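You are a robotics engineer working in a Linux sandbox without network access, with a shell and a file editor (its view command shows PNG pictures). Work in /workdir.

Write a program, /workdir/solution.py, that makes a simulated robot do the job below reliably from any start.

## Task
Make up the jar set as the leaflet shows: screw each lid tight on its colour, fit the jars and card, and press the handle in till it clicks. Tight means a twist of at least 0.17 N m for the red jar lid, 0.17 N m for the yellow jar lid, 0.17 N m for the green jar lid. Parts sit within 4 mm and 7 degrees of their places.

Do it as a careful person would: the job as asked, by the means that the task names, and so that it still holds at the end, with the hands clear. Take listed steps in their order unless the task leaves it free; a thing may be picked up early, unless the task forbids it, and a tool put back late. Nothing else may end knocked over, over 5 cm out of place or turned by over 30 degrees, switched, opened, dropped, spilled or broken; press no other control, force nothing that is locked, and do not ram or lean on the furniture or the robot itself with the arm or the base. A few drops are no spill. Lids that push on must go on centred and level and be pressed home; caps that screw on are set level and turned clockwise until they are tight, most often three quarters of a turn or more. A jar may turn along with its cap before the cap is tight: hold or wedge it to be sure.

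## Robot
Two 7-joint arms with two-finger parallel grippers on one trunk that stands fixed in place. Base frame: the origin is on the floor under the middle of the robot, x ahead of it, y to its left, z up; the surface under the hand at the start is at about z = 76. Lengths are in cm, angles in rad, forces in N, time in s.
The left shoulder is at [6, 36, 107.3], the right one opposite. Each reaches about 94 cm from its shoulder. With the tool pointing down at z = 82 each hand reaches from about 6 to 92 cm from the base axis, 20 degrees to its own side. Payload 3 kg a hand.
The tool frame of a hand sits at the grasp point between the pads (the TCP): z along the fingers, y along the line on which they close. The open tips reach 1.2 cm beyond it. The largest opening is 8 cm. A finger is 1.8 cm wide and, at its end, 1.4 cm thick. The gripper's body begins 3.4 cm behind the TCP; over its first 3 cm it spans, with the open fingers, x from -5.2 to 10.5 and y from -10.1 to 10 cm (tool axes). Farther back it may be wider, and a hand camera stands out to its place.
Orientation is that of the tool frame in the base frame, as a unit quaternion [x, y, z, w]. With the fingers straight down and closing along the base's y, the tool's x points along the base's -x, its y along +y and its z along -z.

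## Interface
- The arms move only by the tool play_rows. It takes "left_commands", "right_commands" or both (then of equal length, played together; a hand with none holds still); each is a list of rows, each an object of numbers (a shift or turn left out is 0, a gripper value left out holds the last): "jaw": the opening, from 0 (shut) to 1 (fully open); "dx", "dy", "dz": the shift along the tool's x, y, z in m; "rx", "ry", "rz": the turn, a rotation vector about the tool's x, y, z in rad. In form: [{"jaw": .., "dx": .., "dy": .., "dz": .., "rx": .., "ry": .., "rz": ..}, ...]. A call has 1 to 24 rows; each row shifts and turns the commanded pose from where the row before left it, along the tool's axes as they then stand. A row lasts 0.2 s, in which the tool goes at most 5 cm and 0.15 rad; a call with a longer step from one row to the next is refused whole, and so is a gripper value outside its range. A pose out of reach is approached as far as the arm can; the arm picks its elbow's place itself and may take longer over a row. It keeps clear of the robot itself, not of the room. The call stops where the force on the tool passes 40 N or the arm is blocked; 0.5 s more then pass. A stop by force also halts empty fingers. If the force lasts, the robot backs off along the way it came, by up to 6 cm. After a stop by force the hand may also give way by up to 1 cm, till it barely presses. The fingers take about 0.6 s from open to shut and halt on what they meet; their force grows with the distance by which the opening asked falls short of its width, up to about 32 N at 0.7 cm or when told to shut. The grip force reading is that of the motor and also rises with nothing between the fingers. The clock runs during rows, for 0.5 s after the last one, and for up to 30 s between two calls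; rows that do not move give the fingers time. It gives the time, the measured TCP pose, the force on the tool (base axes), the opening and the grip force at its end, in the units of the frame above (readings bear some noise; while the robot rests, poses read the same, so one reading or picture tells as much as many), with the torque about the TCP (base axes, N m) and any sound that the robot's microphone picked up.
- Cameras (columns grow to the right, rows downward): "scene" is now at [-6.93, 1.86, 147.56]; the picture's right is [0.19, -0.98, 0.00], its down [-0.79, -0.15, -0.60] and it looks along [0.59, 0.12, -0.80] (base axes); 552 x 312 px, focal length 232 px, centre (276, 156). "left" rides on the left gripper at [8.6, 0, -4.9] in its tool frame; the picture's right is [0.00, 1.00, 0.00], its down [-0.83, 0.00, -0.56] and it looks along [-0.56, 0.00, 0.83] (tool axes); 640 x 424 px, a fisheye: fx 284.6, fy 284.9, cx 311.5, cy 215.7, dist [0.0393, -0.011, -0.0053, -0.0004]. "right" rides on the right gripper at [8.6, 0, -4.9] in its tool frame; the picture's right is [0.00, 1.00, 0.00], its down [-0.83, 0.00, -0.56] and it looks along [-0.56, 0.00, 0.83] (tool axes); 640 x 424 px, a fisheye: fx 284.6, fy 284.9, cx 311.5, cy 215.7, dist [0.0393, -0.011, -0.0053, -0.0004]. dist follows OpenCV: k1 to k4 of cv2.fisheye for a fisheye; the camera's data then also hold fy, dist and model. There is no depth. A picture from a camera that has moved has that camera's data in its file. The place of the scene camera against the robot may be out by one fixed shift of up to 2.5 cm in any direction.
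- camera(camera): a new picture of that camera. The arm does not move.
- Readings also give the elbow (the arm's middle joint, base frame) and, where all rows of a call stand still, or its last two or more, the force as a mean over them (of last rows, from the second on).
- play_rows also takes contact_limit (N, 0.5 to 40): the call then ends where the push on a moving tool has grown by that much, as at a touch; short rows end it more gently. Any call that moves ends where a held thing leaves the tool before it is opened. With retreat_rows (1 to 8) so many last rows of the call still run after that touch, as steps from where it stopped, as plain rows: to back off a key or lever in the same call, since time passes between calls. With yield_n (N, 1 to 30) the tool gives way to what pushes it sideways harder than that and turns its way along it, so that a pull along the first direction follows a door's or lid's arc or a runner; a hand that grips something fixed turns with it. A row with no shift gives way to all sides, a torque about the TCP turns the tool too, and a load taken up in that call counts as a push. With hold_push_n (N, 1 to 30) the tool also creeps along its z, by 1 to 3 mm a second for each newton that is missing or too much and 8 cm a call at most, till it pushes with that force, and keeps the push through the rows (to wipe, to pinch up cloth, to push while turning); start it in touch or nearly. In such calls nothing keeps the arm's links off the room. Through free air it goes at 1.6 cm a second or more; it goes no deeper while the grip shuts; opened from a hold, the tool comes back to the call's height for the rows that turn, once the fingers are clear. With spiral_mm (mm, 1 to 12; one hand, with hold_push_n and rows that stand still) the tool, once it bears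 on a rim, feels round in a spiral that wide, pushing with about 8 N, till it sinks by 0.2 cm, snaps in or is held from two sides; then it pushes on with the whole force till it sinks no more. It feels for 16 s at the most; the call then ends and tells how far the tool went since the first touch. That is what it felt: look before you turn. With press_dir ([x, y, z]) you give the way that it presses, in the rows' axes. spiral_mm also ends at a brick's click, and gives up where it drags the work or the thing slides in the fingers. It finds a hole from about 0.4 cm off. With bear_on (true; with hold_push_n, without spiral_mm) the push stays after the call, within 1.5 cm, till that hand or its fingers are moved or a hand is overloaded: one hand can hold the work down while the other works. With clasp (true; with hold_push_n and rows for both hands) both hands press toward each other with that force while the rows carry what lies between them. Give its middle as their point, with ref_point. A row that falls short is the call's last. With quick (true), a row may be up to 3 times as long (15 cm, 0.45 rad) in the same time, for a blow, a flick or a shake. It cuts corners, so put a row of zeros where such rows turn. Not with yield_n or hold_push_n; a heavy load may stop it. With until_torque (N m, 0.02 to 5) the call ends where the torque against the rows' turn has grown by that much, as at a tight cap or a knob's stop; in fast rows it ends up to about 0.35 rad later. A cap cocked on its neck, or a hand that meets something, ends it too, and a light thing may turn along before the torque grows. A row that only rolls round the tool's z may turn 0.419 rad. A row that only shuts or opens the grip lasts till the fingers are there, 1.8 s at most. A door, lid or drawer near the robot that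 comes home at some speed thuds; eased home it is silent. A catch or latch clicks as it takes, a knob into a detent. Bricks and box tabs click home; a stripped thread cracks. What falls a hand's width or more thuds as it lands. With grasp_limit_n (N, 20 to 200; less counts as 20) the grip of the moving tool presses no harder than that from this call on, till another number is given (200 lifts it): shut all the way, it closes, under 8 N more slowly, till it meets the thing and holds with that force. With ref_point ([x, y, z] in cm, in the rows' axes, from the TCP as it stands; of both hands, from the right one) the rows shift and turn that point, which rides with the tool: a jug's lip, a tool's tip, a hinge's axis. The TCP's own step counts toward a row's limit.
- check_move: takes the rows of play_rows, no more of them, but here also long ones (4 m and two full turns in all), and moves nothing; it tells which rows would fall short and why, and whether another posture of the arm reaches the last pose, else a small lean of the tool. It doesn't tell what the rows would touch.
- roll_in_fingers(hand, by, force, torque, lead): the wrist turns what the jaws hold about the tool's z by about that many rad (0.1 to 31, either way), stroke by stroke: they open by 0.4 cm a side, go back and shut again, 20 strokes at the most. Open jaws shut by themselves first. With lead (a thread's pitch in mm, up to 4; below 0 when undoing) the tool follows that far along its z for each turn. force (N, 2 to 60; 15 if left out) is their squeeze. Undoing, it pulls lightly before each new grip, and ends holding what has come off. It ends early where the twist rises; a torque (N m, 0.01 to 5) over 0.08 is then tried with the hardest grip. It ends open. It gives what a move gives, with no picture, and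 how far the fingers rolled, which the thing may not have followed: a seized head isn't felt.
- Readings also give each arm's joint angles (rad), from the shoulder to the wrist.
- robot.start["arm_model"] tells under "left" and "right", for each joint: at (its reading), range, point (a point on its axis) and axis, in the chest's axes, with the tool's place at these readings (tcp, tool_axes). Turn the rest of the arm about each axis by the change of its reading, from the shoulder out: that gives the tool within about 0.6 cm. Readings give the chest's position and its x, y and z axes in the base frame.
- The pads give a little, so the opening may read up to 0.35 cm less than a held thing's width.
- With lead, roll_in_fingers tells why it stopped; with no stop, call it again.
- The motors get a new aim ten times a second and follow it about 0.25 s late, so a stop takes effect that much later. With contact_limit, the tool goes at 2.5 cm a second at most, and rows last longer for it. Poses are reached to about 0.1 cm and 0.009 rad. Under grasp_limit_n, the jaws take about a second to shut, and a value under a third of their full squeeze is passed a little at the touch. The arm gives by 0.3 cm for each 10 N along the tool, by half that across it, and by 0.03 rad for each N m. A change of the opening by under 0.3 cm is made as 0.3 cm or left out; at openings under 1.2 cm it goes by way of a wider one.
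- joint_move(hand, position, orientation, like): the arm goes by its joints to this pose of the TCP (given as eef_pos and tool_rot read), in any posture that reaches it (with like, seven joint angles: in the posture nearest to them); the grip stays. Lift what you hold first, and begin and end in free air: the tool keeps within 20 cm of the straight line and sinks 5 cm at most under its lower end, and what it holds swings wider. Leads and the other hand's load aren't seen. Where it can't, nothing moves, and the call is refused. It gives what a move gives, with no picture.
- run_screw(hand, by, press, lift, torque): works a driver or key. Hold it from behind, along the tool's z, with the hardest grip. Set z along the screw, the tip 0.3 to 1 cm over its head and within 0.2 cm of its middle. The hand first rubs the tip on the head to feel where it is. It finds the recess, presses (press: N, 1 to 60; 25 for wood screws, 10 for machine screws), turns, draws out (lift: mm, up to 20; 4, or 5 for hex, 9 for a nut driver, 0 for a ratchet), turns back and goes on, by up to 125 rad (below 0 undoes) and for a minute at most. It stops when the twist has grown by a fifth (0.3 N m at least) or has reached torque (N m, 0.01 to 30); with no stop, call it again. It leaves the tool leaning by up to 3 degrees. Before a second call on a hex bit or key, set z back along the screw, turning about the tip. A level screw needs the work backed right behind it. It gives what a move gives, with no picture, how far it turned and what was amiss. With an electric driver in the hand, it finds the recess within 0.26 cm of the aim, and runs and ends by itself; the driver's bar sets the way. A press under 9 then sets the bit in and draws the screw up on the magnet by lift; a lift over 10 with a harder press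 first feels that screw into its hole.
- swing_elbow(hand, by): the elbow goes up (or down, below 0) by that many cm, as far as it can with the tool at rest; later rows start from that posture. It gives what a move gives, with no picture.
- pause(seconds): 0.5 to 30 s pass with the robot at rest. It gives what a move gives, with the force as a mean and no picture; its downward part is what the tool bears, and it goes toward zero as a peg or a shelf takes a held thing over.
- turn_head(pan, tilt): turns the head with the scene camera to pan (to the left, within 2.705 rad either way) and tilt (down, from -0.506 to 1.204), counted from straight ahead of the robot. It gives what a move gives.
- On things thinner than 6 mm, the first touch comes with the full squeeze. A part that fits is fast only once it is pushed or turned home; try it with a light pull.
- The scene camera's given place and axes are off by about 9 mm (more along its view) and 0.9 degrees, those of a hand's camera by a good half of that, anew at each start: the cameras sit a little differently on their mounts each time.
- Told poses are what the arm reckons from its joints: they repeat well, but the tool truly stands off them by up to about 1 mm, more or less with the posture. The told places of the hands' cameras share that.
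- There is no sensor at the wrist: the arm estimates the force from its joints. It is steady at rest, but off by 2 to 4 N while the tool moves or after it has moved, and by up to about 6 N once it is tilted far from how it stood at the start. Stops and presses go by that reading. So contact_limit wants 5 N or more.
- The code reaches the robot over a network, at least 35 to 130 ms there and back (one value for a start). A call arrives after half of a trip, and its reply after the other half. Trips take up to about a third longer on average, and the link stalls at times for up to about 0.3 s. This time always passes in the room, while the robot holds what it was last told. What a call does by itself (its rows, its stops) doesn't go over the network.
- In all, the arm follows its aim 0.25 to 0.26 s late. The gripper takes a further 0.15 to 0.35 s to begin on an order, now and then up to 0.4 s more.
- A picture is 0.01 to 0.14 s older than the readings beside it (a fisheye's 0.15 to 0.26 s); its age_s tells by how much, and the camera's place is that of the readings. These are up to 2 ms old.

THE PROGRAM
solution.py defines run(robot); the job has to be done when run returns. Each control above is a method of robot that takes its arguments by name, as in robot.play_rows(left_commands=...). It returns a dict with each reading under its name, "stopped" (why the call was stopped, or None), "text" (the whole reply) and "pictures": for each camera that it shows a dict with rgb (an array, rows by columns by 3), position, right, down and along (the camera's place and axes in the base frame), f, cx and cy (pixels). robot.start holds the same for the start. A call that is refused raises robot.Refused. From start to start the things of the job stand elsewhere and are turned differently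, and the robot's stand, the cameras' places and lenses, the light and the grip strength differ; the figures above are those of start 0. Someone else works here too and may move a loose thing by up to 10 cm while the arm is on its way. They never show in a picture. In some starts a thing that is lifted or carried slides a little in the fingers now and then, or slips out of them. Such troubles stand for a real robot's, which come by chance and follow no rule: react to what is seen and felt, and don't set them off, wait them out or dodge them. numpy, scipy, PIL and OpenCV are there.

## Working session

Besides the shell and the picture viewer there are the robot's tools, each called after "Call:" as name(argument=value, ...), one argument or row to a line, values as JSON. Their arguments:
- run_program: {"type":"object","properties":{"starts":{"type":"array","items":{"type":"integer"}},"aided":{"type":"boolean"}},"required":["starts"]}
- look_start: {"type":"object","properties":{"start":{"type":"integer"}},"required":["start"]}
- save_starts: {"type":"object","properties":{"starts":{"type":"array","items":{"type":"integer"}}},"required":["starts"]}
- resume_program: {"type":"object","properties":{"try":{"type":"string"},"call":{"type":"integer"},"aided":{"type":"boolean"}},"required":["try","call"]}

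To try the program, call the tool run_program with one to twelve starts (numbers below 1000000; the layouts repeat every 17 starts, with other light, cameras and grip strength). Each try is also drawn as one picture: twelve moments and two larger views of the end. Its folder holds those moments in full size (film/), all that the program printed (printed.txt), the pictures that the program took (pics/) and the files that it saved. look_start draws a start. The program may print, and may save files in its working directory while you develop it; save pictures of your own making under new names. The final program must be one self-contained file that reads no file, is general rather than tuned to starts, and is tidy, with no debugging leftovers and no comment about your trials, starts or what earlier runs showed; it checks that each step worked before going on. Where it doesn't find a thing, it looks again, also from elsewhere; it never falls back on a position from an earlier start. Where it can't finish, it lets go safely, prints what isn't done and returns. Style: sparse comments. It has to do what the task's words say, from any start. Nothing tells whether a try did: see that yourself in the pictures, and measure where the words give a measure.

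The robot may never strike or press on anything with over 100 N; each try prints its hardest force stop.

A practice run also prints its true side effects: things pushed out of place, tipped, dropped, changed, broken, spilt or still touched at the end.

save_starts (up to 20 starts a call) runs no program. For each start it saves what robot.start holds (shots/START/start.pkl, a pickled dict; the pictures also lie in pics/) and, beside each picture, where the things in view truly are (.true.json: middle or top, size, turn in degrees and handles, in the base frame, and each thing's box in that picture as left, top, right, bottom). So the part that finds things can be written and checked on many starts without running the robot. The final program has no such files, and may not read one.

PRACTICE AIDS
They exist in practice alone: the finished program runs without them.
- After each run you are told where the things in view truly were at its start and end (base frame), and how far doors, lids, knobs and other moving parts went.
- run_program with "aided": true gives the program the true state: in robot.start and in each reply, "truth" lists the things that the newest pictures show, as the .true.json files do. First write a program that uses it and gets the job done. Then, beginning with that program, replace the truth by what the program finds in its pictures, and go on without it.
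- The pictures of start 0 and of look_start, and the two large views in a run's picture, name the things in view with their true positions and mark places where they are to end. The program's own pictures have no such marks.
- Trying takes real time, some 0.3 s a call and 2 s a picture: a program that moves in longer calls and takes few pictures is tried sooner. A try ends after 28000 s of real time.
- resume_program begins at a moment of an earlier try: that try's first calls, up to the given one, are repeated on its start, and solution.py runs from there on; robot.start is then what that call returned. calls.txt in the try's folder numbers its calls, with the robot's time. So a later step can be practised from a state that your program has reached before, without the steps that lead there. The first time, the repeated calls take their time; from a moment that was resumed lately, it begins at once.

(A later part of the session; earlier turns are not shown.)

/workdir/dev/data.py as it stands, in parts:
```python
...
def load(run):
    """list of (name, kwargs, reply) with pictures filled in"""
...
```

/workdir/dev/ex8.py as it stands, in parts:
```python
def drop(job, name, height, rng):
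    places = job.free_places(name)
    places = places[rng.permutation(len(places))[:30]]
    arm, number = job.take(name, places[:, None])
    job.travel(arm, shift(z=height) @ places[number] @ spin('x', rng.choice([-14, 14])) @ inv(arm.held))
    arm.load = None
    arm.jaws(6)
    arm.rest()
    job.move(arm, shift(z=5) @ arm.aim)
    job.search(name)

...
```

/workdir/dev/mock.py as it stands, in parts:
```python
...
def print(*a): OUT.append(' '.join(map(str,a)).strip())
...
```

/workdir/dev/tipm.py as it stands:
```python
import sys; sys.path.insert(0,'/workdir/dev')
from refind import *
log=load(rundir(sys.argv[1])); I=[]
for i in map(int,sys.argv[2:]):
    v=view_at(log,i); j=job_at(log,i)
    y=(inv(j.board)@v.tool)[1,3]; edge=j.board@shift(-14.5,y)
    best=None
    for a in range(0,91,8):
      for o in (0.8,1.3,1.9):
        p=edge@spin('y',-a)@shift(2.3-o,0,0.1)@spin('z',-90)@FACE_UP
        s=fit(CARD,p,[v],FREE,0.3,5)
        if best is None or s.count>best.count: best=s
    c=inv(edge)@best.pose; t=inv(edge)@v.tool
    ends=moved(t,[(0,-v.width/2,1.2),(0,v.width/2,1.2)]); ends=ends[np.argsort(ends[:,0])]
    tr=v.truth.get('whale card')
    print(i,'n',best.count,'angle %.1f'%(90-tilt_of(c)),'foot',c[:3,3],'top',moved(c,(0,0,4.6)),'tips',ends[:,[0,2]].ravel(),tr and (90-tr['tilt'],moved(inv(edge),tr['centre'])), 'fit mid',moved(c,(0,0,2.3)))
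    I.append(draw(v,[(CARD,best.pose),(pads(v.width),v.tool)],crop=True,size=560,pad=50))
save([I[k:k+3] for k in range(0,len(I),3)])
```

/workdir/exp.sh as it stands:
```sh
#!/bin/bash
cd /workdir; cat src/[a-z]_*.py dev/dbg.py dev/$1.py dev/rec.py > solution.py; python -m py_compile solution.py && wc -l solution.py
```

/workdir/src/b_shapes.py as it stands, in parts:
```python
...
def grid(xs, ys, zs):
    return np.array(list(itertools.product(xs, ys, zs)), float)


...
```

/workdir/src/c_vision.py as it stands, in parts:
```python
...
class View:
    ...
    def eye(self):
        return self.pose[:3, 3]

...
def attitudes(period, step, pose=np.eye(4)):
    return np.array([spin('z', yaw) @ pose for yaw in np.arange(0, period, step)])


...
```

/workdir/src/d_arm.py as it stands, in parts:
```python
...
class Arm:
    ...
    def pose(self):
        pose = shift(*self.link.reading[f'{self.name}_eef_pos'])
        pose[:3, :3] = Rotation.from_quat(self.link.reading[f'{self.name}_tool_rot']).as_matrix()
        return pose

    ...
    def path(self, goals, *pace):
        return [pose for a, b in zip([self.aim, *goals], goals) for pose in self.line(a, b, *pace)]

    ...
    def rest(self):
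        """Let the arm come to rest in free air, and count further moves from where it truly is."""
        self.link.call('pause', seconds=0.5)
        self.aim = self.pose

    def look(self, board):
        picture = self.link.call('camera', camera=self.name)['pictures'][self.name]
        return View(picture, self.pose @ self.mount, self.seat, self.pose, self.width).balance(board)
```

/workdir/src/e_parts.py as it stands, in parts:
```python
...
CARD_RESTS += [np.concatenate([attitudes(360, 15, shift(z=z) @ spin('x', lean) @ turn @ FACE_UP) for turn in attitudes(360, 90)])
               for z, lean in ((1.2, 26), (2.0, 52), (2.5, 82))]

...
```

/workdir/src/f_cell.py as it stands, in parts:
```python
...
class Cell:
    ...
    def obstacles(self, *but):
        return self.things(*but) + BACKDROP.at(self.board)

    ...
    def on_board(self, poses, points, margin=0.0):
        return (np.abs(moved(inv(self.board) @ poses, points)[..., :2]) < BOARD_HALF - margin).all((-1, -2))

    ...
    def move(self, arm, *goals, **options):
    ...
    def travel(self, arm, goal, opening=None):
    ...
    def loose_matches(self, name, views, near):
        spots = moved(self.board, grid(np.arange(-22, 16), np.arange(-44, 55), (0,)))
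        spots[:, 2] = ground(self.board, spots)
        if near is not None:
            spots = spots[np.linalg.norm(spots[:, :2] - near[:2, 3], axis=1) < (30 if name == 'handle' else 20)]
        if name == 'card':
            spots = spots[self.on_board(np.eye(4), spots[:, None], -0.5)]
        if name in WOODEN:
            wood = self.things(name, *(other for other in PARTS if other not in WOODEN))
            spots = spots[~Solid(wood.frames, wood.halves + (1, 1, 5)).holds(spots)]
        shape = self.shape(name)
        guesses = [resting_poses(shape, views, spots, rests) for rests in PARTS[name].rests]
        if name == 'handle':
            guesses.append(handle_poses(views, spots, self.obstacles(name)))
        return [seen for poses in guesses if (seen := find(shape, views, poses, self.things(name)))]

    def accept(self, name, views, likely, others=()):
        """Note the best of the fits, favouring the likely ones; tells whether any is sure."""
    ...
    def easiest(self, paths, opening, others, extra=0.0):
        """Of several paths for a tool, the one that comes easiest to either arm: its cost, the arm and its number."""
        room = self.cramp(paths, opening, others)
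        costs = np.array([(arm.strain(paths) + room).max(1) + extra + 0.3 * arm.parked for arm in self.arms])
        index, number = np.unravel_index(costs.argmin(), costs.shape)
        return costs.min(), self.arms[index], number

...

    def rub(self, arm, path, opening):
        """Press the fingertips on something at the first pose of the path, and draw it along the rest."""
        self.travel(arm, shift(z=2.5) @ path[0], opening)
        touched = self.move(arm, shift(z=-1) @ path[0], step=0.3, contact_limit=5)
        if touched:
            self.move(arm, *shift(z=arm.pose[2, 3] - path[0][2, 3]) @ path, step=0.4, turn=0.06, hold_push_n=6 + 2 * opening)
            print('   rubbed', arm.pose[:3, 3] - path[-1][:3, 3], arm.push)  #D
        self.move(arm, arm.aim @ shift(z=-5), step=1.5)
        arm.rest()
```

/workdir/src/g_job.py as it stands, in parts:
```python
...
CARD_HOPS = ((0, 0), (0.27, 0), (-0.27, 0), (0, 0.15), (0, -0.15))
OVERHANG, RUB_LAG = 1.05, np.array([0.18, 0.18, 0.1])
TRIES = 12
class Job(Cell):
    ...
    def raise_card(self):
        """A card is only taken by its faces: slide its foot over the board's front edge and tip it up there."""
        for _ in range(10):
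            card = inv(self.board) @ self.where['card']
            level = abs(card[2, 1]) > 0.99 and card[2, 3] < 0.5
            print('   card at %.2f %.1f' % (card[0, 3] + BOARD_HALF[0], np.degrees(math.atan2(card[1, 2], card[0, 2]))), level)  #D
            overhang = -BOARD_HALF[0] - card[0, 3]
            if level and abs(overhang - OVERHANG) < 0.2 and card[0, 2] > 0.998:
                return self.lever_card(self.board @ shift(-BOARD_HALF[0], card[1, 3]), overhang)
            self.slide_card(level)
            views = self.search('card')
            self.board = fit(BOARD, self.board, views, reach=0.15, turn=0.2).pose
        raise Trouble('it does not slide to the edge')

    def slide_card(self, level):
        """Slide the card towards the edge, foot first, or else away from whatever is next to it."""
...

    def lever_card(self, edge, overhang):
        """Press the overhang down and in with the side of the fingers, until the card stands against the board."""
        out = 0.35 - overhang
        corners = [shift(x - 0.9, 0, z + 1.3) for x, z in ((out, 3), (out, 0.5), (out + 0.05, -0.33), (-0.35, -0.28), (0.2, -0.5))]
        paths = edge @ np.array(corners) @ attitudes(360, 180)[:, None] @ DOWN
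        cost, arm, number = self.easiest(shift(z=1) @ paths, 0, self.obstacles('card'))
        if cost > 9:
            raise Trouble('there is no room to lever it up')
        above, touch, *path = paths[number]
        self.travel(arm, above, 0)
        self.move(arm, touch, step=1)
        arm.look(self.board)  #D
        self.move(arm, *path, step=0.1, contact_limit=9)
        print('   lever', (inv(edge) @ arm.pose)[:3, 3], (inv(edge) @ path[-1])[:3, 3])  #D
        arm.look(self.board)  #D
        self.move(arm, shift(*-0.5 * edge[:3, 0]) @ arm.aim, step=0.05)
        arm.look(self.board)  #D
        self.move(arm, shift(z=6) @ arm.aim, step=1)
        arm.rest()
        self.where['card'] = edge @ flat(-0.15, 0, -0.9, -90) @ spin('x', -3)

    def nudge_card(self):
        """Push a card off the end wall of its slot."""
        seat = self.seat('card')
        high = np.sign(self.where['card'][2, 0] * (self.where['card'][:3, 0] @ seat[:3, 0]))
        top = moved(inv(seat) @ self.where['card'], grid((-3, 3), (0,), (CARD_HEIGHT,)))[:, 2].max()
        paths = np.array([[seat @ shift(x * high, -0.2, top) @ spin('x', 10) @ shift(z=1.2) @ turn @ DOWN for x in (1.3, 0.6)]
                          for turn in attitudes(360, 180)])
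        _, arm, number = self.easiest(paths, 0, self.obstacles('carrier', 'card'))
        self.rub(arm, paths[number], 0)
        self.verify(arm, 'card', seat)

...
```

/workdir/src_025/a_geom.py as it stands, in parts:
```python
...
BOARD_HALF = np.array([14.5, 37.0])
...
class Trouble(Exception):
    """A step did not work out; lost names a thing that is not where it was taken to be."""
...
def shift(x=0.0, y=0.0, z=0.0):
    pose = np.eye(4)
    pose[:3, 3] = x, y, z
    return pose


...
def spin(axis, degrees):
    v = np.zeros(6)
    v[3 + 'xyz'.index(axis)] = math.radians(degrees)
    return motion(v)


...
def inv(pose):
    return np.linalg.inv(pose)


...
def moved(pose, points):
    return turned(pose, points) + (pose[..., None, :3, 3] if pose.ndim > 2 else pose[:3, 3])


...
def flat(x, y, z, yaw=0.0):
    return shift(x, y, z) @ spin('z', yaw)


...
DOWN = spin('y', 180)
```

View /workdir/runs/028_start115/film.png

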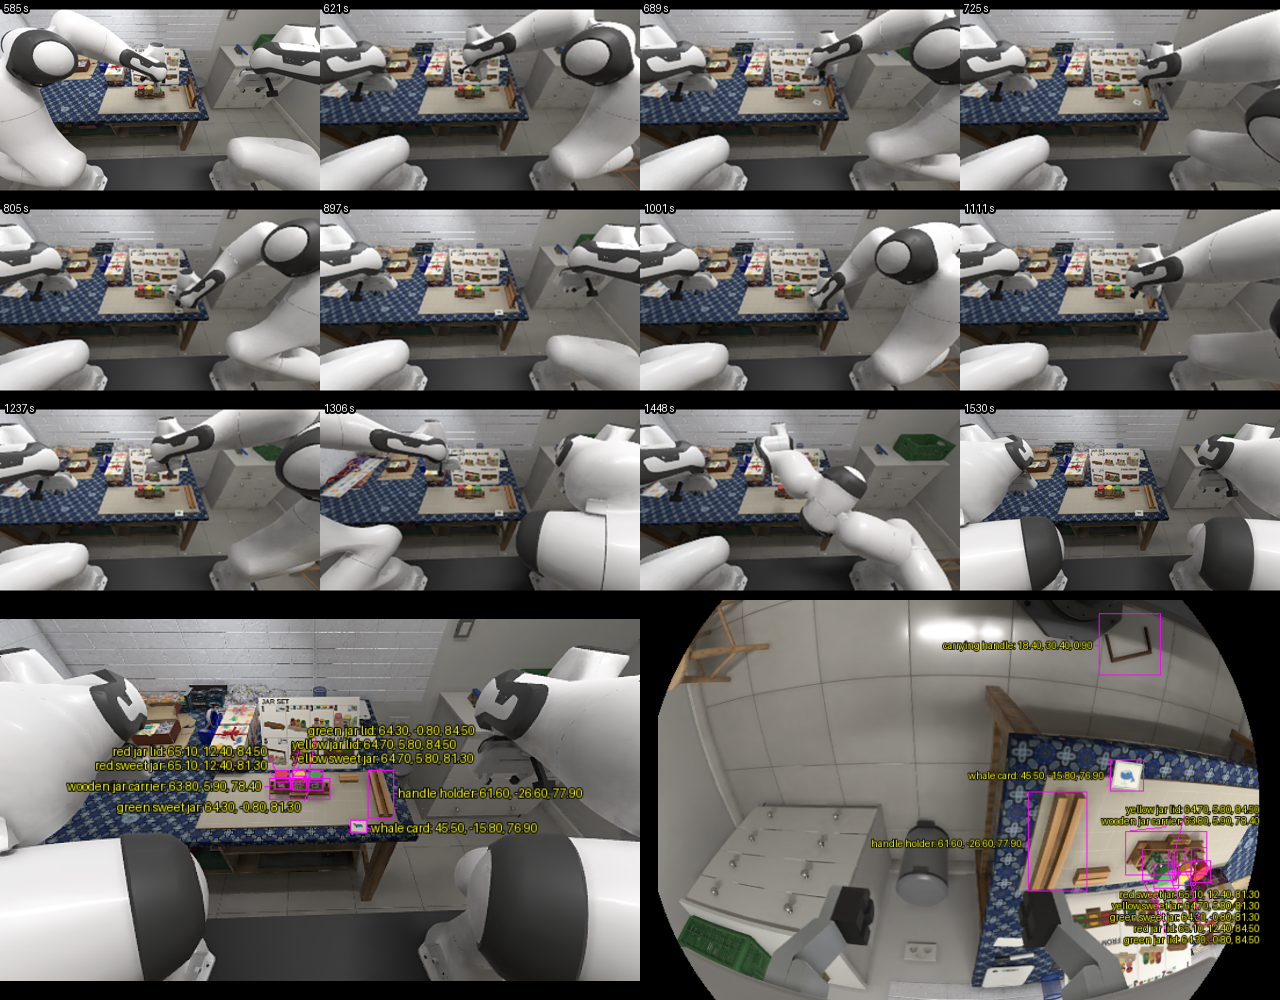

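```bash
cd /workdir && python dev/calls.py 028_start115 118 142 | cut -c1-220; cat dev/calls.py
```

```text
118 camera {'camera': 'right'}
119 right 24 {} t 831.2 [43.97, -15.66, 88.8] F [2.0, 0.0, -0.1] w 0.0 
120 right 6 {} t 833.0 [44.51, -15.86, 81.06] F [0.0, 1.0, -0.3] w 0.0 
121 pause {'seconds': 0.5}
122 right 3 {} t 835.3 [44.44, -15.71, 78.69] F [-1.0, 0.9, -0.7] w 0.0 
123 camera {'camera': 'right'}
124 right 19 {'contact_limit': 9} t 839.1 [44.79, -15.72, 78.07] F [-2.3, 0.3, 0.1] w 0.0 stopped in row 15 (right hand): the force on the tool changed by as much as was asked; the
125 camera {'camera': 'right'}
126 right 10 {} t 841.8 [44.3, -15.72, 78.02] F [1.9, -1.5, -2.0] w 0.0 
127 camera {'camera': 'right'}
128 right 6 {} t 843.7 [44.29, -15.75, 83.94] F [-1.9, 1.1, -2.1] w 0.0 
129 pause {'seconds': 0.5}
130 check_move every row is in reach
131 right 24 {} t 850.4 [37.47, -15.77, 91.64] F [0.2, 1.3, -3.2] w 0.0 
132 right 3 {} t 851.5 [36.92, -15.73, 91.99] F [1.6, -0.4, -2.7] w 0.0 
133 pause {'seconds': 0.5}
134 camera {'camera': 'right'}
135 right 15 {} t 856.8 [46.57, -15.8, 86.73] F [0.7, 0.4, 1.4] w 2.42 
136 pause {'seconds': 0.5}
137 camera {'camera': 'right'}
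138 right 2 {} t 859.1 [45.26, -15.88, 84.65] F [-0.1, -0.2, -0.5] w 2.42 
139 right 5 {'contact_limit': 9} t 861.2 [45.06, -15.88, 80.71] F [0.6, 1.8, 0.3] w 2.42 
140 right 1 {} t 862.4 [45.08, -15.92, 80.68] F [0.0, 0.9, -0.1] w 0.0 
141 pause {'seconds': 0.5}
142 right 1 {} t 864.7 [45.08, -15.92, 80.68] F [0.0, 1.1, -0.3] w 3.01 
import sys; sys.path.insert(0,'/workdir/dev')
from data import *
log=load(glob.glob('/workdir/runs/'+sys.argv[1]+'*')[0])
for i in range(int(sys.argv[2]),min(int(sys.argv[3])+1,len(log))):
    n,kw,o=log[i]; h=[k for k in kw if k.endswith('commands')]; h=h[0].split('_')[0] if h else ''
    if n=='play_rows': print(i,h,len(kw[h+'_commands']),{k:v for k,v in kw.items() if 'comm' not in k},'t',o['time_s'],o[h+'_eef_pos'],'F',o[h+'_contact_force'],'w',o[h+'_grip_width'],(o['stopped'] or '')[:90],*[l for l in o['text'].split('\n') if l.startswith('heard')])
    elif n=='check_move': print(i,n,o['text'][:300])
    else: print(i,n,kw)
```

```bash
cd /workdir && python dev/tipm.py 028_start115 123 125 127 134 137 235 237 239 246 2>&1 | cut -c1-260; python dev/calls.py 028_start115 234 240 | cut -c1-200;  python dev/calls.py 028_start115 282 288 | cut -c1-200
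```

```text
123 n 31 angle -0.2 foot [-1.04 -0.09  0.32] top [3.55 0.18 0.31] tips [-1.66  0.59 -1.66  0.59] (0, array([1.2 , 0.01, 0.1 ])) fit mid [1.26 0.05 0.32]
125 n 24 angle 38.0 foot [-0.82  0.    0.05] top [2.81 0.02 2.88] tips [-1.31 -0.03 -1.31 -0.03] (44, array([ 0.6 , -0.08,  0.8 ])) fit mid [1.   0.01 1.47]
127 n 29 angle 22.6 foot [-2.08 -0.09 -0.57] top [ 2.17 -0.02  1.2 ] tips [-1.8  -0.08 -1.8  -0.08] (23, array([-0.  , -0.08,  0.1 ])) fit mid [ 0.05 -0.05  0.32]
134 n 51 angle 1.1 foot [-2.44 -0.05  0.47] top [2.16 0.01 0.56] tips [-9.17 13.89 -9.17 13.89] (0, array([ 0.1 , -0.07,  0.1 ])) fit mid [-0.14 -0.02  0.51]
137 n 50 angle 0.9 foot [-2.24 -0.05  0.42] top [2.36 0.02 0.49] tips [-0.82  8.67  1.6   8.55] (0, array([0.08, 0.02, 0.1 ])) fit mid [ 0.06 -0.01  0.46]
235 n 32 angle -0.2 foot [-0.88  0.02  0.21] top [3.72 0.3  0.2 ] tips [-1.39  0.55 -1.39  0.55] (0, array([1.39, 0.13, 0.1 ])) fit mid [1.42 0.16 0.21]
237 n 31 angle 41.8 foot [-0.37 -0.15 -0.47] top [ 3.05 -0.27  2.6 ] tips [-1.31  0.04 -1.31  0.04] (36, array([0.69, 0.16, 0.7 ])) fit mid [ 1.34 -0.21  1.07]
239 n 34 angle 20.9 foot [-1.97  0.04 -0.47] top [2.33 0.22 1.17] tips [-1.89 -0.1  -1.89 -0.1 ] (21, array([0.09, 0.06, 0.2 ])) fit mid [0.18 0.13 0.35]
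246 n 52 angle 0.5 foot [-2.31 -0.05  0.51] top [2.29 0.11 0.55] tips [-9.07 13.87 -9.07 13.87] (0, array([ 0.19, -0.03,  0.1 ])) fit mid [-0.01  0.03  0.53]
234 right 3 {} t 1067.9 [44.72, -16.03, 78.65] F [-1.3, 0.3, 1.0] w 0.0 
235 camera {'camera': 'right'}
236 right 17 {'contact_limit': 9} t 1071.2 [44.8, -16.06, 78.14] F [-0.6, -0.2, 3.8] w 0.0 stopped in row 13 (right hand): the force on the tool changed by as much as was asked; the
237 camera {'camera': 'right'}
238 right 11 {} t 1074.1 [44.22, -16.06, 78.0] F [1.4, 0.9, -1.7] w 0.0 
239 camera {'camera': 'right'}
240 right 6 {} t 1076.0 [44.2, -16.07, 83.96] F [1.2, 0.5, -2.3] w 0.0 
282 right 3 {} t 1151.9 [44.69, -15.67, 78.72] F [0.1, 0.1, 0.0] w 0.0 
283 camera {'camera': 'right'}
284 right 17 {'contact_limit': 9} t 1155.2 [44.76, -15.71, 78.13] F [-0.7, 1.8, 1.3] w 0.0 stopped in row 13 (right hand): the force on the tool changed by as much as was asked; the
285 camera {'camera': 'right'}
286 right 10 {} t 1158.0 [44.34, -15.64, 78.1] F [2.5, 1.0, 0.8] w 0.0 
287 camera {'camera': 'right'}
288 right 6 {} t 1159.9 [44.22, -15.71, 84.05] F [1.4, 1.2, -2.1] w 0.0 
```

View /workdir/tmp/a.png

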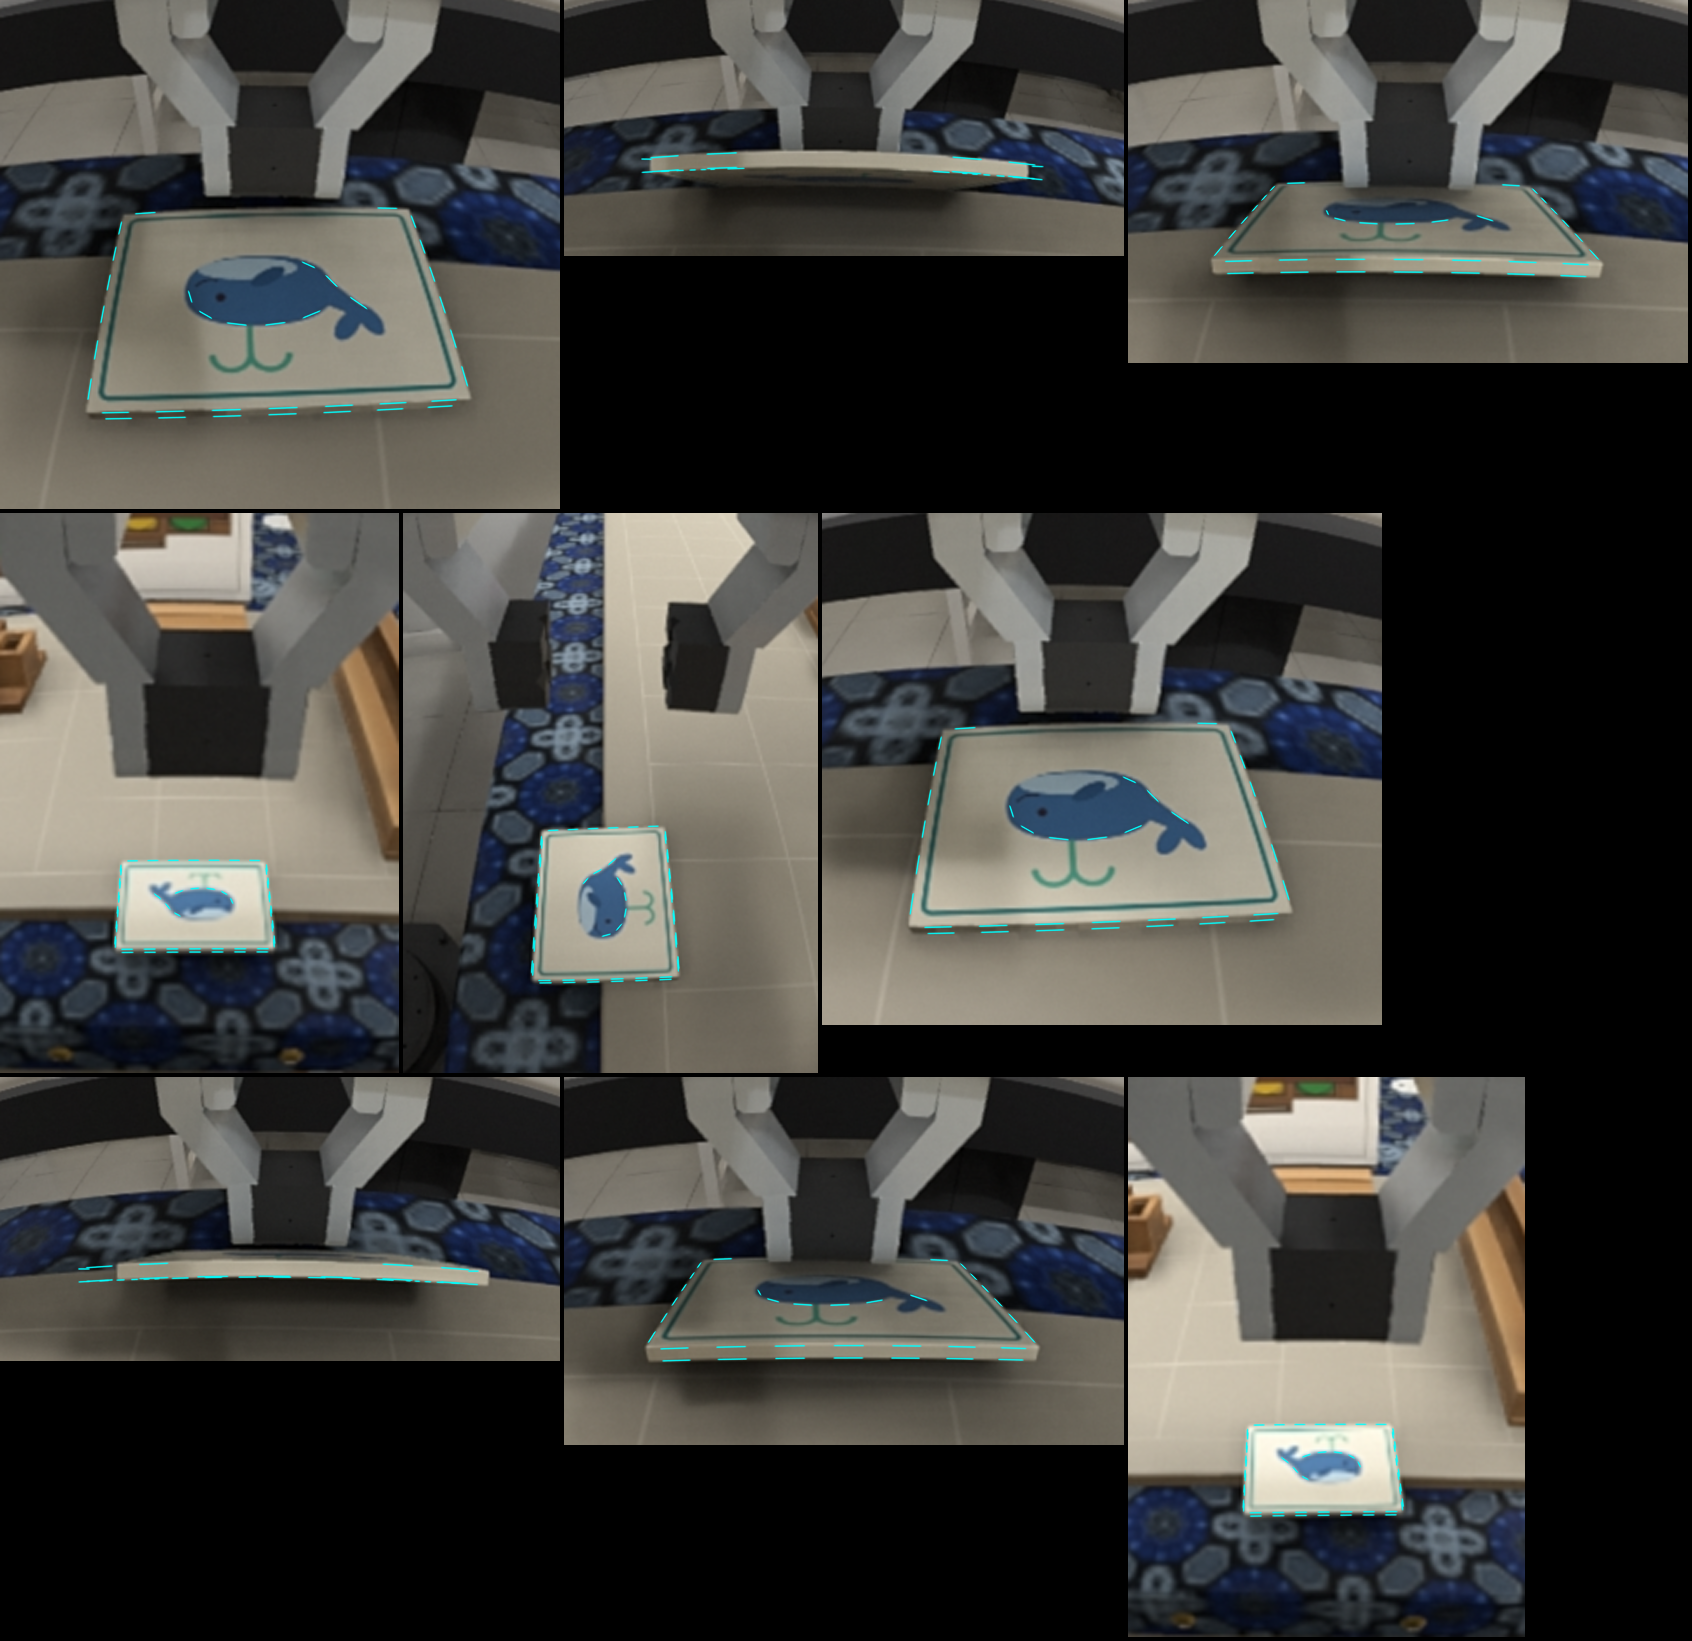

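```bash
cd /workdir && python - <<'E'
import sys; sys.path.insert(0,'dev')
from data import *
log=load('/workdir/runs/028_start115')
for i,(n,kw,o) in enumerate(log):
    if o.get('stopped') and 'as much as was asked' not in o['stopped']: print(i,n,o['stopped'][:200])
    for l in o.get('text','').split('\n'):
        if l.startswith('heard'): print(i,l)
E
python dev/calls.py 028_start115 320 336 | cut -c1-200; cat dev/show.py dev/ex7.py
```

```text
66 play_rows stopped in row 3 (left hand): the force on the tool passed its limit at 40 N (the readings are from after the stop); the commanded pose is now the measured one
106 play_rows stopped in row 4 (right hand): the force on the tool passed its limit at 60 N (the readings are from after the stop); the commanded pose is now the measured one
324 heard: thud
325 heard: thud
320 right 4 {'contact_limit': 9} t 1212.3 [61.65, -26.57, 89.62] F [0.2, -0.4, -0.1] w 4.58 
321 right 1 {} t 1214.0 [61.65, -26.57, 89.63] F [0.1, -0.6, -0.3] w 1.75 
322 right 20 {} t 1218.6 [50.67, -6.04, 91.83] F [0.2, 0.2, -1.0] w 1.78 
323 pause {'seconds': 0.5}
324 right 1 {} t 1221.6 [50.68, -6.07, 91.8] F [0.5, -0.2, -0.7] w 5.98  heard: thud
325 pause {'seconds': 0.5}
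326 right 2 {} t 1223.7 [50.69, -6.02, 96.81] F [0.3, 0.2, -1.3] w 5.98 
327 right 6 {} t 1225.5 [52.58, -9.84, 105.98] F [0.6, 1.3, -0.4] w 5.98 
328 pause {'seconds': 0.5}
329 camera {'camera': 'right'}
330 right 17 {} t 1230.7 [57.72, -5.7, 105.99] F [1.4, -1.0, -0.6] w 5.98 
331 pause {'seconds': 0.5}
332 camera {'camera': 'right'}
333 right 24 {} t 1237.3 [52.14, -4.25, 105.99] F [0.9, -0.2, -1.3] w 5.98 
334 right 8 {} t 1239.5 [50.42, -3.79, 106.01] F [0.9, 0.4, -1.2] w 5.98 
335 pause {'seconds': 0.5}
336 camera {'camera': 'right'}
"""show.py run cols scale call...  : pictures taken at these calls, with the fits noted there"""
import sys,glob; sys.path.insert(0,'/workdir/dev')
from vis import *
for f in ('d_arm','e_parts'): exec(compile(open(f'/workdir/src/{f}.py').read(), f, 'exec'))
def rundir(r): return glob.glob('/workdir/runs/'+r+'*')[0] if not os.path.isdir(r) else r
def view_at(log,i):
    n,kw,o=log[i]; c=kw['camera']; last=[l[2] for l in log[:i] if 'left_eef_pos' in l[2]][-1]
    notes=o.get('notes') or [x for l in log[:i] for x in l[2].get('notes',[])][-1:] or [x for l in log for x in l[2].get('notes',[])][:1]
    seat=notes[0][6][c=='right']; t=tool(last,c)
    v=View(pic(o['pictures'][c]),t@inv(tool(log[0][2],c))@told(log[0][2]['pictures'][c]),seat,t,last[c+'_grip_width']).balance(notes[0][5])
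    v.cam=c; v.file=o['pictures'][c]['file']; v.notes=o.get('notes',[]); v.truth={t['name']:t for t in o.get('truth') or []}; v.reading=last
    return v
if __name__=='__main__':
    log=load(rundir(sys.argv[1])); cols=int(sys.argv[2]); sc=float(sys.argv[3]); I=[]
    for i in map(int,sys.argv[4:]):
        while log[i][0]!='camera': i-=1
        v=view_at(log,i); im=np.ascontiguousarray(draw(v,[(PARTS[n[1]].shape,n[3] if n[3] is not None else n[2]) for n in v.notes],sc))
        cv2.putText(im,str(i),(5,18),0,.6,(255,255,0),2); I.append(im)
    save([I[k:k+cols] for k in range(0,len(I),cols)])


def drop(job, name, height, rng):
    places = job.free_places(name)
    places = places[rng.permutation(40)]
    arm, number = job.take(name, places[:, None])
    job.travel(arm, shift(z=height) @ places[number] @ spin('x', rng.choice([-14, 14])) @ inv(arm.held))
    arm.load = None
    arm.jaws(6)
    arm.rest()
    job.move(arm, shift(z=5) @ arm.aim)
    job.search(name)

def run(robot):
    job = Job(robot)
    rng = np.random.default_rng(int(robot.start['left_eef_pos'][0] * 100))
    job.survey()
    for name, step in TRIALS(job):
        try:
            drop(job, name, 3.0, rng)
        except Trouble as t:
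            print('drop:', t); job.recover(name, 0, name)
        print('RESULT', name, job.persist(step, name))
    for arm in job.arms: job.park(arm)
TRIALS = lambda job: [('card', job.fit_card), ('handle', job.fit_handle)]
```

```bash
cd /workdir && for a in "63 67" "85 89" "103 107" "160 164" "200 203" "217 220"; do python dev/calls.py 028_start115 $a | cut -c1-190; echo; done; python - <<'E'
import sys; sys.path.insert(0,'dev')
from data import *
log=load('/workdir/runs/028_start115')
for i in (65,66,105,106,88): print(i, log[i][2]['text'][:700].replace('\n',' | '),'\n')
print(log[106][1])
E
```

```text
63 left 23 {} t 706.6 [55.49, -15.78, 80.91] F [0.8, -1.3, 0.1] w 2.62 
64 pause {'seconds': 0.5}
65 left 13 {'contact_limit': 5} t 710.6 [55.57, -15.65, 78.35] F [0.8, -1.3, 1.5] w 2.59 stopped in row 11 (left hand): the force on the tool changed by as much as was asked; the 
66 left 24 {'hold_push_n': np.float64(11.2)} t 711.8 [55.59, -15.65, 78.34] F [0.2, -0.8, 2.9] w 2.59 stopped in row 3 (left hand): the force on the tool passed its limit at 40 N (the readin
67 left 4 {} t 713.2 [55.62, -15.6, 83.33] F [1.1, -1.7, -0.2] w 2.62 

85 pause {'seconds': 0.5}
86 left 12 {'contact_limit': 5} t 759.1 [55.66, -15.83, 78.35] F [0.2, -0.9, 0.5] w 2.62 stopped in row 11 (left hand): the force on the tool changed by as much as was asked; the 
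87 left 24 {'hold_push_n': np.float64(11.2)} t 764.6 [47.76, -15.77, 78.33] F [3.9, -0.5, 12.1] w 2.55 
88 left 1 {'hold_push_n': np.float64(11.2)} t 765.4 [47.46, -15.73, 78.33] F [5.3, -1.1, 11.5] w 2.55 
89 left 4 {} t 766.8 [47.11, -15.63, 82.7] F [-0.2, -1.6, 0.3] w 2.62 

103 right 10 {} t 797.8 [47.32, -15.71, 80.86] F [-0.7, 2.1, 0.1] w 2.55 
104 pause {'seconds': 0.5}
105 right 12 {'contact_limit': 5} t 801.5 [47.38, -15.71, 78.4] F [-0.8, 0.5, 1.7] w 2.55 stopped in row 11 (right hand): the force on the tool changed by as much as was asked; the
106 right 5 {'hold_push_n': np.float64(11.2)} t 802.9 [47.26, -15.74, 78.39] F [0.5, 1.5, 2.4] w 2.55 stopped in row 4 (right hand): the force on the tool passed its limit at 60 N (the readi
107 right 4 {} t 804.3 [47.39, -15.7, 83.37] F [1.1, 0.7, -2.5] w 2.55 

160 pause {'seconds': 0.5}
161 left 12 {'contact_limit': 5} t 907.1 [46.15, -15.81, 78.36] F [0.1, -0.9, 0.6] w 2.62 stopped in row 11 (left hand): the force on the tool changed by as much as was asked; the 
162 left 24 {'hold_push_n': np.float64(11.2)} t 912.6 [47.17, -16.09, 78.32] F [-0.2, -1.6, 12.5] w 2.59 
163 left 9 {'hold_push_n': np.float64(11.2)} t 915.0 [47.62, -16.13, 78.31] F [-0.4, -2.1, 10.3] w 2.59 
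164 left 4 {} t 916.4 [47.51, -15.9, 82.7] F [0.8, -1.9, 0.0] w 2.62 

200 pause {'seconds': 0.5}
201 right 12 {'contact_limit': 5} t 1003.8 [47.79, -15.96, 78.39] F [-0.8, 0.5, -0.1] w 2.59 stopped in row 10 (right hand): the force on the tool changed by as much as was asked; the
202 right 5 {'hold_push_n': np.float64(11.2)} t 1005.4 [47.42, -15.96, 78.34] F [3.7, 0.1, 12.0] w 2.59 
203 right 4 {} t 1006.8 [47.13, -15.94, 82.78] F [1.2, 0.5, -1.9] w 2.59 

217 pause {'seconds': 0.5}
218 right 12 {'contact_limit': 5} t 1038.0 [47.19, -15.95, 78.4] F [1.0, 0.0, 0.2] w 2.59 stopped in row 10 (right hand): the force on the tool changed by as much as was asked; the
219 right 5 {'hold_push_n': np.float64(11.2)} t 1039.6 [47.53, -15.89, 78.38] F [-4.4, 1.1, 13.1] w 2.59 
220 right 4 {} t 1041.0 [47.46, -15.95, 82.89] F [0.6, -0.2, -1.1] w 2.59 

65 time_s: 710.6 | left_eef_pos: [55.57, -15.65, 78.35] | left_tool_rot: [0.707, 0.708, -0.002, 0.0] | left_contact_force: [0.8, -1.3, 1.5] | left_ft_torque: [0.16, 0.03, 0.07] | left_grip_width: 2.59 | left_gripper_force: 0.1 | left_joint angles: [0.452, 0.97, 0.452, 1.438, -0.494, 0.848, -0.506] | left_elbow: [31.71, 19.61, 118.98] | right_eef_pos: [35.95, -46.01, 107.8] | right_tool_rot: [0.001, 1.0, 0.002, 0.001] | right_contact_force: [0.0, 0.8, -0.7] | right_ft_torque: [-0.18, 0.04, -0.01] | right_grip_width: 5.95 | right_gripper_force: 0.1 | right_joint angles: [-0.911, -0.871, 0.513, 2.712, 0.41, 1.258, -0.695] | right_elbow: [-2.79, -18.1, 133.11] | left joints allow a turn about the tool's z of: [3.316, -3.142] | chest  

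66 time_s: 711.8 | left_eef_pos: [55.59, -15.65, 78.34] | left_tool_rot: [0.706, 0.708, -0.001, 0.0] | left_contact_force: [0.2, -0.8, 2.9] | left_ft_torque: [0.28, -0.02, 0.14] | left_grip_width: 2.59 | left_gripper_force: 0.0 | left_joint angles: [0.452, 0.969, 0.45, 1.44, -0.496, 0.846, -0.504] | left_elbow: [31.67, 19.6, 119.1] | right_eef_pos: [35.95, -46.01, 107.8] | right_tool_rot: [0.001, 1.0, 0.002, 0.001] | right_contact_force: [-0.3, 0.9, -0.4] | right_ft_torque: [-0.2, 0.0, -0.01] | right_grip_width: 5.95 | right_gripper_force: 0.1 | right_joint angles: [-0.911, -0.871, 0.513, 2.712, 0.41, 1.258, -0.695] | right_elbow: [-2.79, -18.1, 133.11] | left joints allow a turn about the tool's z of: [3.316, -3.142] | chest pos 

105 time_s: 801.5 | left_eef_pos: [35.88, 45.92, 108.09] | left_tool_rot: [-0.002, 1.0, 0.001, -0.003] | left_contact_force: [-0.4, -2.0, 0.4] | left_ft_torque: [0.2, -0.08, 0.05] | left_grip_width: 2.62 | left_gripper_force: 0.1 | left_joint angles: [-0.197, -0.764, -0.108, 2.723, -0.086, 1.189, -0.237] | left_elbow: [-9.8, 33.81, 135.8] | right_eef_pos: [47.38, -15.71, 78.4] | right_tool_rot: [0.965, -0.261, 0.0, 0.0] | right_contact_force: [-0.8, 0.5, 1.7] | right_ft_torque: [-0.04, -0.09, 0.05] | right_grip_width: 2.55 | right_gripper_force: 0.1 | right_joint angles: [-0.218, 0.456, 0.56, 2.459, -0.7, 0.37, -1.655] | right_elbow: [26.71, -36.1, 132.59] | right joints allow a turn about the tool's z of: [5.061, -2.269] | chest  

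106 time_s: 802.9 | left_eef_pos: [35.87, 45.92, 108.08] | left_tool_rot: [-0.002, 1.0, 0.001, -0.003] | left_contact_force: [-0.9, -2.4, 0.2] | left_ft_torque: [0.2, -0.12, 0.14] | left_grip_width: 2.62 | left_gripper_force: 0.1 | left_joint angles: [-0.197, -0.764, -0.108, 2.723, -0.086, 1.189, -0.237] | left_elbow: [-9.8, 33.81, 135.8] | right_eef_pos: [47.26, -15.74, 78.39] | right_tool_rot: [0.958, -0.286, 0.0, -0.001] | right_contact_force: [0.5, 1.5, 2.4] | right_ft_torque: [-0.25, -0.11, 0.01] | right_grip_width: 2.55 | right_gripper_force: 0.1 | right_joint angles: [-0.206, 0.45, 0.548, 2.464, -0.693, 0.363, -1.606] | right_elbow: [26.6, -35.9, 132.69] | right joints allow a turn about the tool's z of: [4.887, -2.269] | c 

88 time_s: 765.4 | left_eef_pos: [47.46, -15.73, 78.33] | left_tool_rot: [0.468, 0.884, 0.0, 0.004] | left_contact_force: [5.3, -1.1, 11.5] | left_ft_torque: [0.17, -0.1, 0.17] | left_grip_width: 2.55 | left_gripper_force: 0.1 | left_joint angles: [0.571, 0.799, 0.353, 1.726, -0.407, 0.681, 0.169] | left_elbow: [28.01, 18.41, 123.79] | right_eef_pos: [35.95, -46.01, 107.79] | right_tool_rot: [0.001, 1.0, 0.003, 0.003] | right_contact_force: [-0.2, -0.7, -1.4] | right_ft_torque: [0.06, -0.02, -0.05] | right_grip_width: 5.95 | right_gripper_force: 0.0 | right_joint angles: [-1.049, -0.939, 0.621, 2.704, 0.515, 1.311, -0.791] | right_elbow: [-0.61, -14.89, 131.39] | left joints allow a turn about the tool's z of: [4.189, -2.618] | c 

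{'right_commands': [{'dx': -0.0004826305694604116, 'dy': 0.00010009302463465985, 'dz': 0.0, 'rx': -8.622982192552048e-19, 'ry': -3.673934675340524e-16, 'rz': -0.004694063793113945}, {'dx': 8.27921207579152e-05, 'dy': -4.779389372959742e-05, 'dz': 0.0, 'rx': 1.578636444145955e-17, 'ry': -9.440185194285562e-23, 'rz': 0.042968638244612424}, {'dx': 8.066273125969304e-05, 'dy': -5.130616596916937e-05, 'dz': 0.0, 'rx': 1.578646205456818e-17, 'ry': 3.6843369390602356e-23, 'rz': 0.04296863824461251}, {'dx': 7.838443608918055e-05, 'dy': -5.4723727532053344e-05, 'dz': 0.0, 'rx': 1.578644889393718e-17, 'ry': -1.6447564476226965e-23, 'rz': 0.042968638244612445}, {'dx': 7.596144102514301e-05, 'dy': -5.804026953210695e-05, 'dz': 0.0, 'rx': 1.5786400406420064e-17, 'ry': -1.8238670986339396e-23, 'rz': 0.04296863824461241}], 'hold_push_n': np.float64(11.2)}
```

```bash
cd /workdir && python - <<'E'
import re
s=open('src/g_job.py').read()
s=s.replace("OVERHANG, RUB_LAG = 1.05, np.array([0.18, 0.18, 0.1])","OVERHANG, RUB_LAG = 2.8, np.array([0.18, 0.18, 0.05])")
a=s.index("            overhang = -BOARD_HALF[0] - card[0, 3]"); b=s.index("            self.slide_card(level)")
s=s[:a]+"""            overhang = -BOARD_HALF[0] - card[0, 3]
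            if 2.2 < overhang < 4 and abs(card[1, 2]) < 0.2 and card[0, 2] > 0.8 and not level:
                return self.lever_card(self.board @ shift(-BOARD_HALF[0], card[1, 3] + card[1, 2] * overhang), overhang)
"""+s[b:]
a=s.index("    def lever_card"); b=s.index("    def nudge_card")
s=s[:a]+'''    def lever_card(self, edge, overhang):
        """Push the foot of the card in along the cloth, until the card stands against the side of the board."""
        corners = [shift(x - 0.9, 0, z + 0.4) for x, z in ((-overhang - 0.7, 0), (-1.0, 0.05), (-0.2, 0.15))]
        paths = edge @ np.array(corners) @ attitudes(360, 180)[:, None] @ DOWN
        cost, arm, number = self.easiest(shift(z=1) @ paths, 0, self.obstacles('card'))
        if cost > 9:
            raise Trouble('there is no room to lever it up')
        path = self.touch_down(arm, paths[number], 0)
        arm.look(self.board)  #D
        self.move(arm, *path[:2], step=0.25, contact_limit=12)  #D
        arm.look(self.board)  #D
        self.move(arm, *path[1:], step=0.12, contact_limit=12)
        print('   lever', (inv(edge) @ arm.pose)[:3, 3], (inv(edge) @ path[-1])[:3, 3])  #D
        arm.look(self.board)  #D
        self.move(arm, shift(*-0.6 * edge[:3, 0]) @ arm.aim, step=0.06)
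        arm.look(self.board)  #D
        self.move(arm, shift(z=6) @ arm.aim, step=1)
        arm.rest()
        self.where['card'] = edge @ flat(-0.15, 0, -0.9, -90) @ spin('x', -3)

'''+s[b:]
open('src/g_job.py','w').write(s)
s=open('src/f_cell.py').read()
a=s.index("    def rub(")
s=s[:a]+'''    def touch_down(self, arm, path, opening):
        """Set the fingertips down at the first pose of the path; gives the path at the height that they found."""
        self.travel(arm, shift(z=2.5) @ path[0], opening)
        if not self.move(arm, shift(z=-1) @ path[0], step=0.25, contact_limit=6):
            raise Trouble('the fingers came down on nothing', 'card')
        return shift(z=arm.pose[2, 3] - path[0][2, 3]) @ path

    def rub(self, arm, path, opening):
        """Press the fingertips on something at the first pose of the path, and draw it along the rest."""
        path = shift(z=-0.2 - opening / 20) @ self.touch_down(arm, path, opening)
        self.move(arm, path[0], step=0.12)
        print('   pressing', arm.push)  #D
        self.move(arm, *path[1:], step=0.4, turn=0.06)
        print('   rubbed', arm.pose[:3, 3] - path[-1][:3, 3], arm.push)  #D
        self.move(arm, arm.aim @ shift(z=-5), step=1)
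        arm.rest()
'''
s=s.replace("spots = spots[self.on_board(np.eye(4), spots[:, None], -0.5)]","spots = spots[self.on_board(np.eye(4), spots[:, None], -2)]")
open('src/f_cell.py','w').write(s)
s=open('src/e_parts.py').read()
s=s.replace("for z, lean in ((1.2, 26), (2.0, 52), (2.5, 82))]","for z, lean in ((0.1, 19), (1.2, 26), (2.0, 52), (2.5, 82))]")
open('src/e_parts.py','w').write(s)
s=open('dev/ex8.py').read()
s=s.replace("""    places = places[rng.permutation(len(places))[:30]]
""","""    if name == 'handle':
        ends = moved(inv(job.board) @ places, grid((-11, 11), (0,), (0,)))
        places = places[np.argsort(-ends[..., 0].min(1))[:40]]
    places = places[rng.permutation(len(places))[:30]]
""").replace("drop(job, name, 3.0, rng)","drop(job, name, 3.0 if name == 'card' else 1.5, rng)")
open('dev/ex8.py','w').write(s)
E
grep -n "level = abs" -B3 -A12 src/g_job.py | head -40; ./exp.sh ex8
```

```text
113-        """A card is only taken by its faces: slide its foot over the board's front edge and tip it up there."""
114-        for _ in range(10):
115-            card = inv(self.board) @ self.where['card']
116:            level = abs(card[2, 1]) > 0.99 and card[2, 3] < 0.5
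117-            print('   card at %.2f %.1f' % (card[0, 3] + BOARD_HALF[0], np.degrees(math.atan2(card[1, 2], card[0, 2]))), level)  #D
118-            overhang = -BOARD_HALF[0] - card[0, 3]
119-            if 2.2 < overhang < 4 and abs(card[1, 2]) < 0.2 and card[0, 2] > 0.8 and not level:
120-                return self.lever_card(self.board @ shift(-BOARD_HALF[0], card[1, 3] + card[1, 2] * overhang), overhang)
121-            self.slide_card(level)
122-            views = self.search('card')
123-            self.board = fit(BOARD, self.board, views, reach=0.15, turn=0.2).pose
124-        raise Trouble('it does not slide to the edge')
125-
126-    def slide_card(self, level):
127-        """Slide the card towards the edge, foot first, or else away from whatever is next to it."""
128-        card, others = self.where['card'], self.obstacles('card')
1852 solution.py
```

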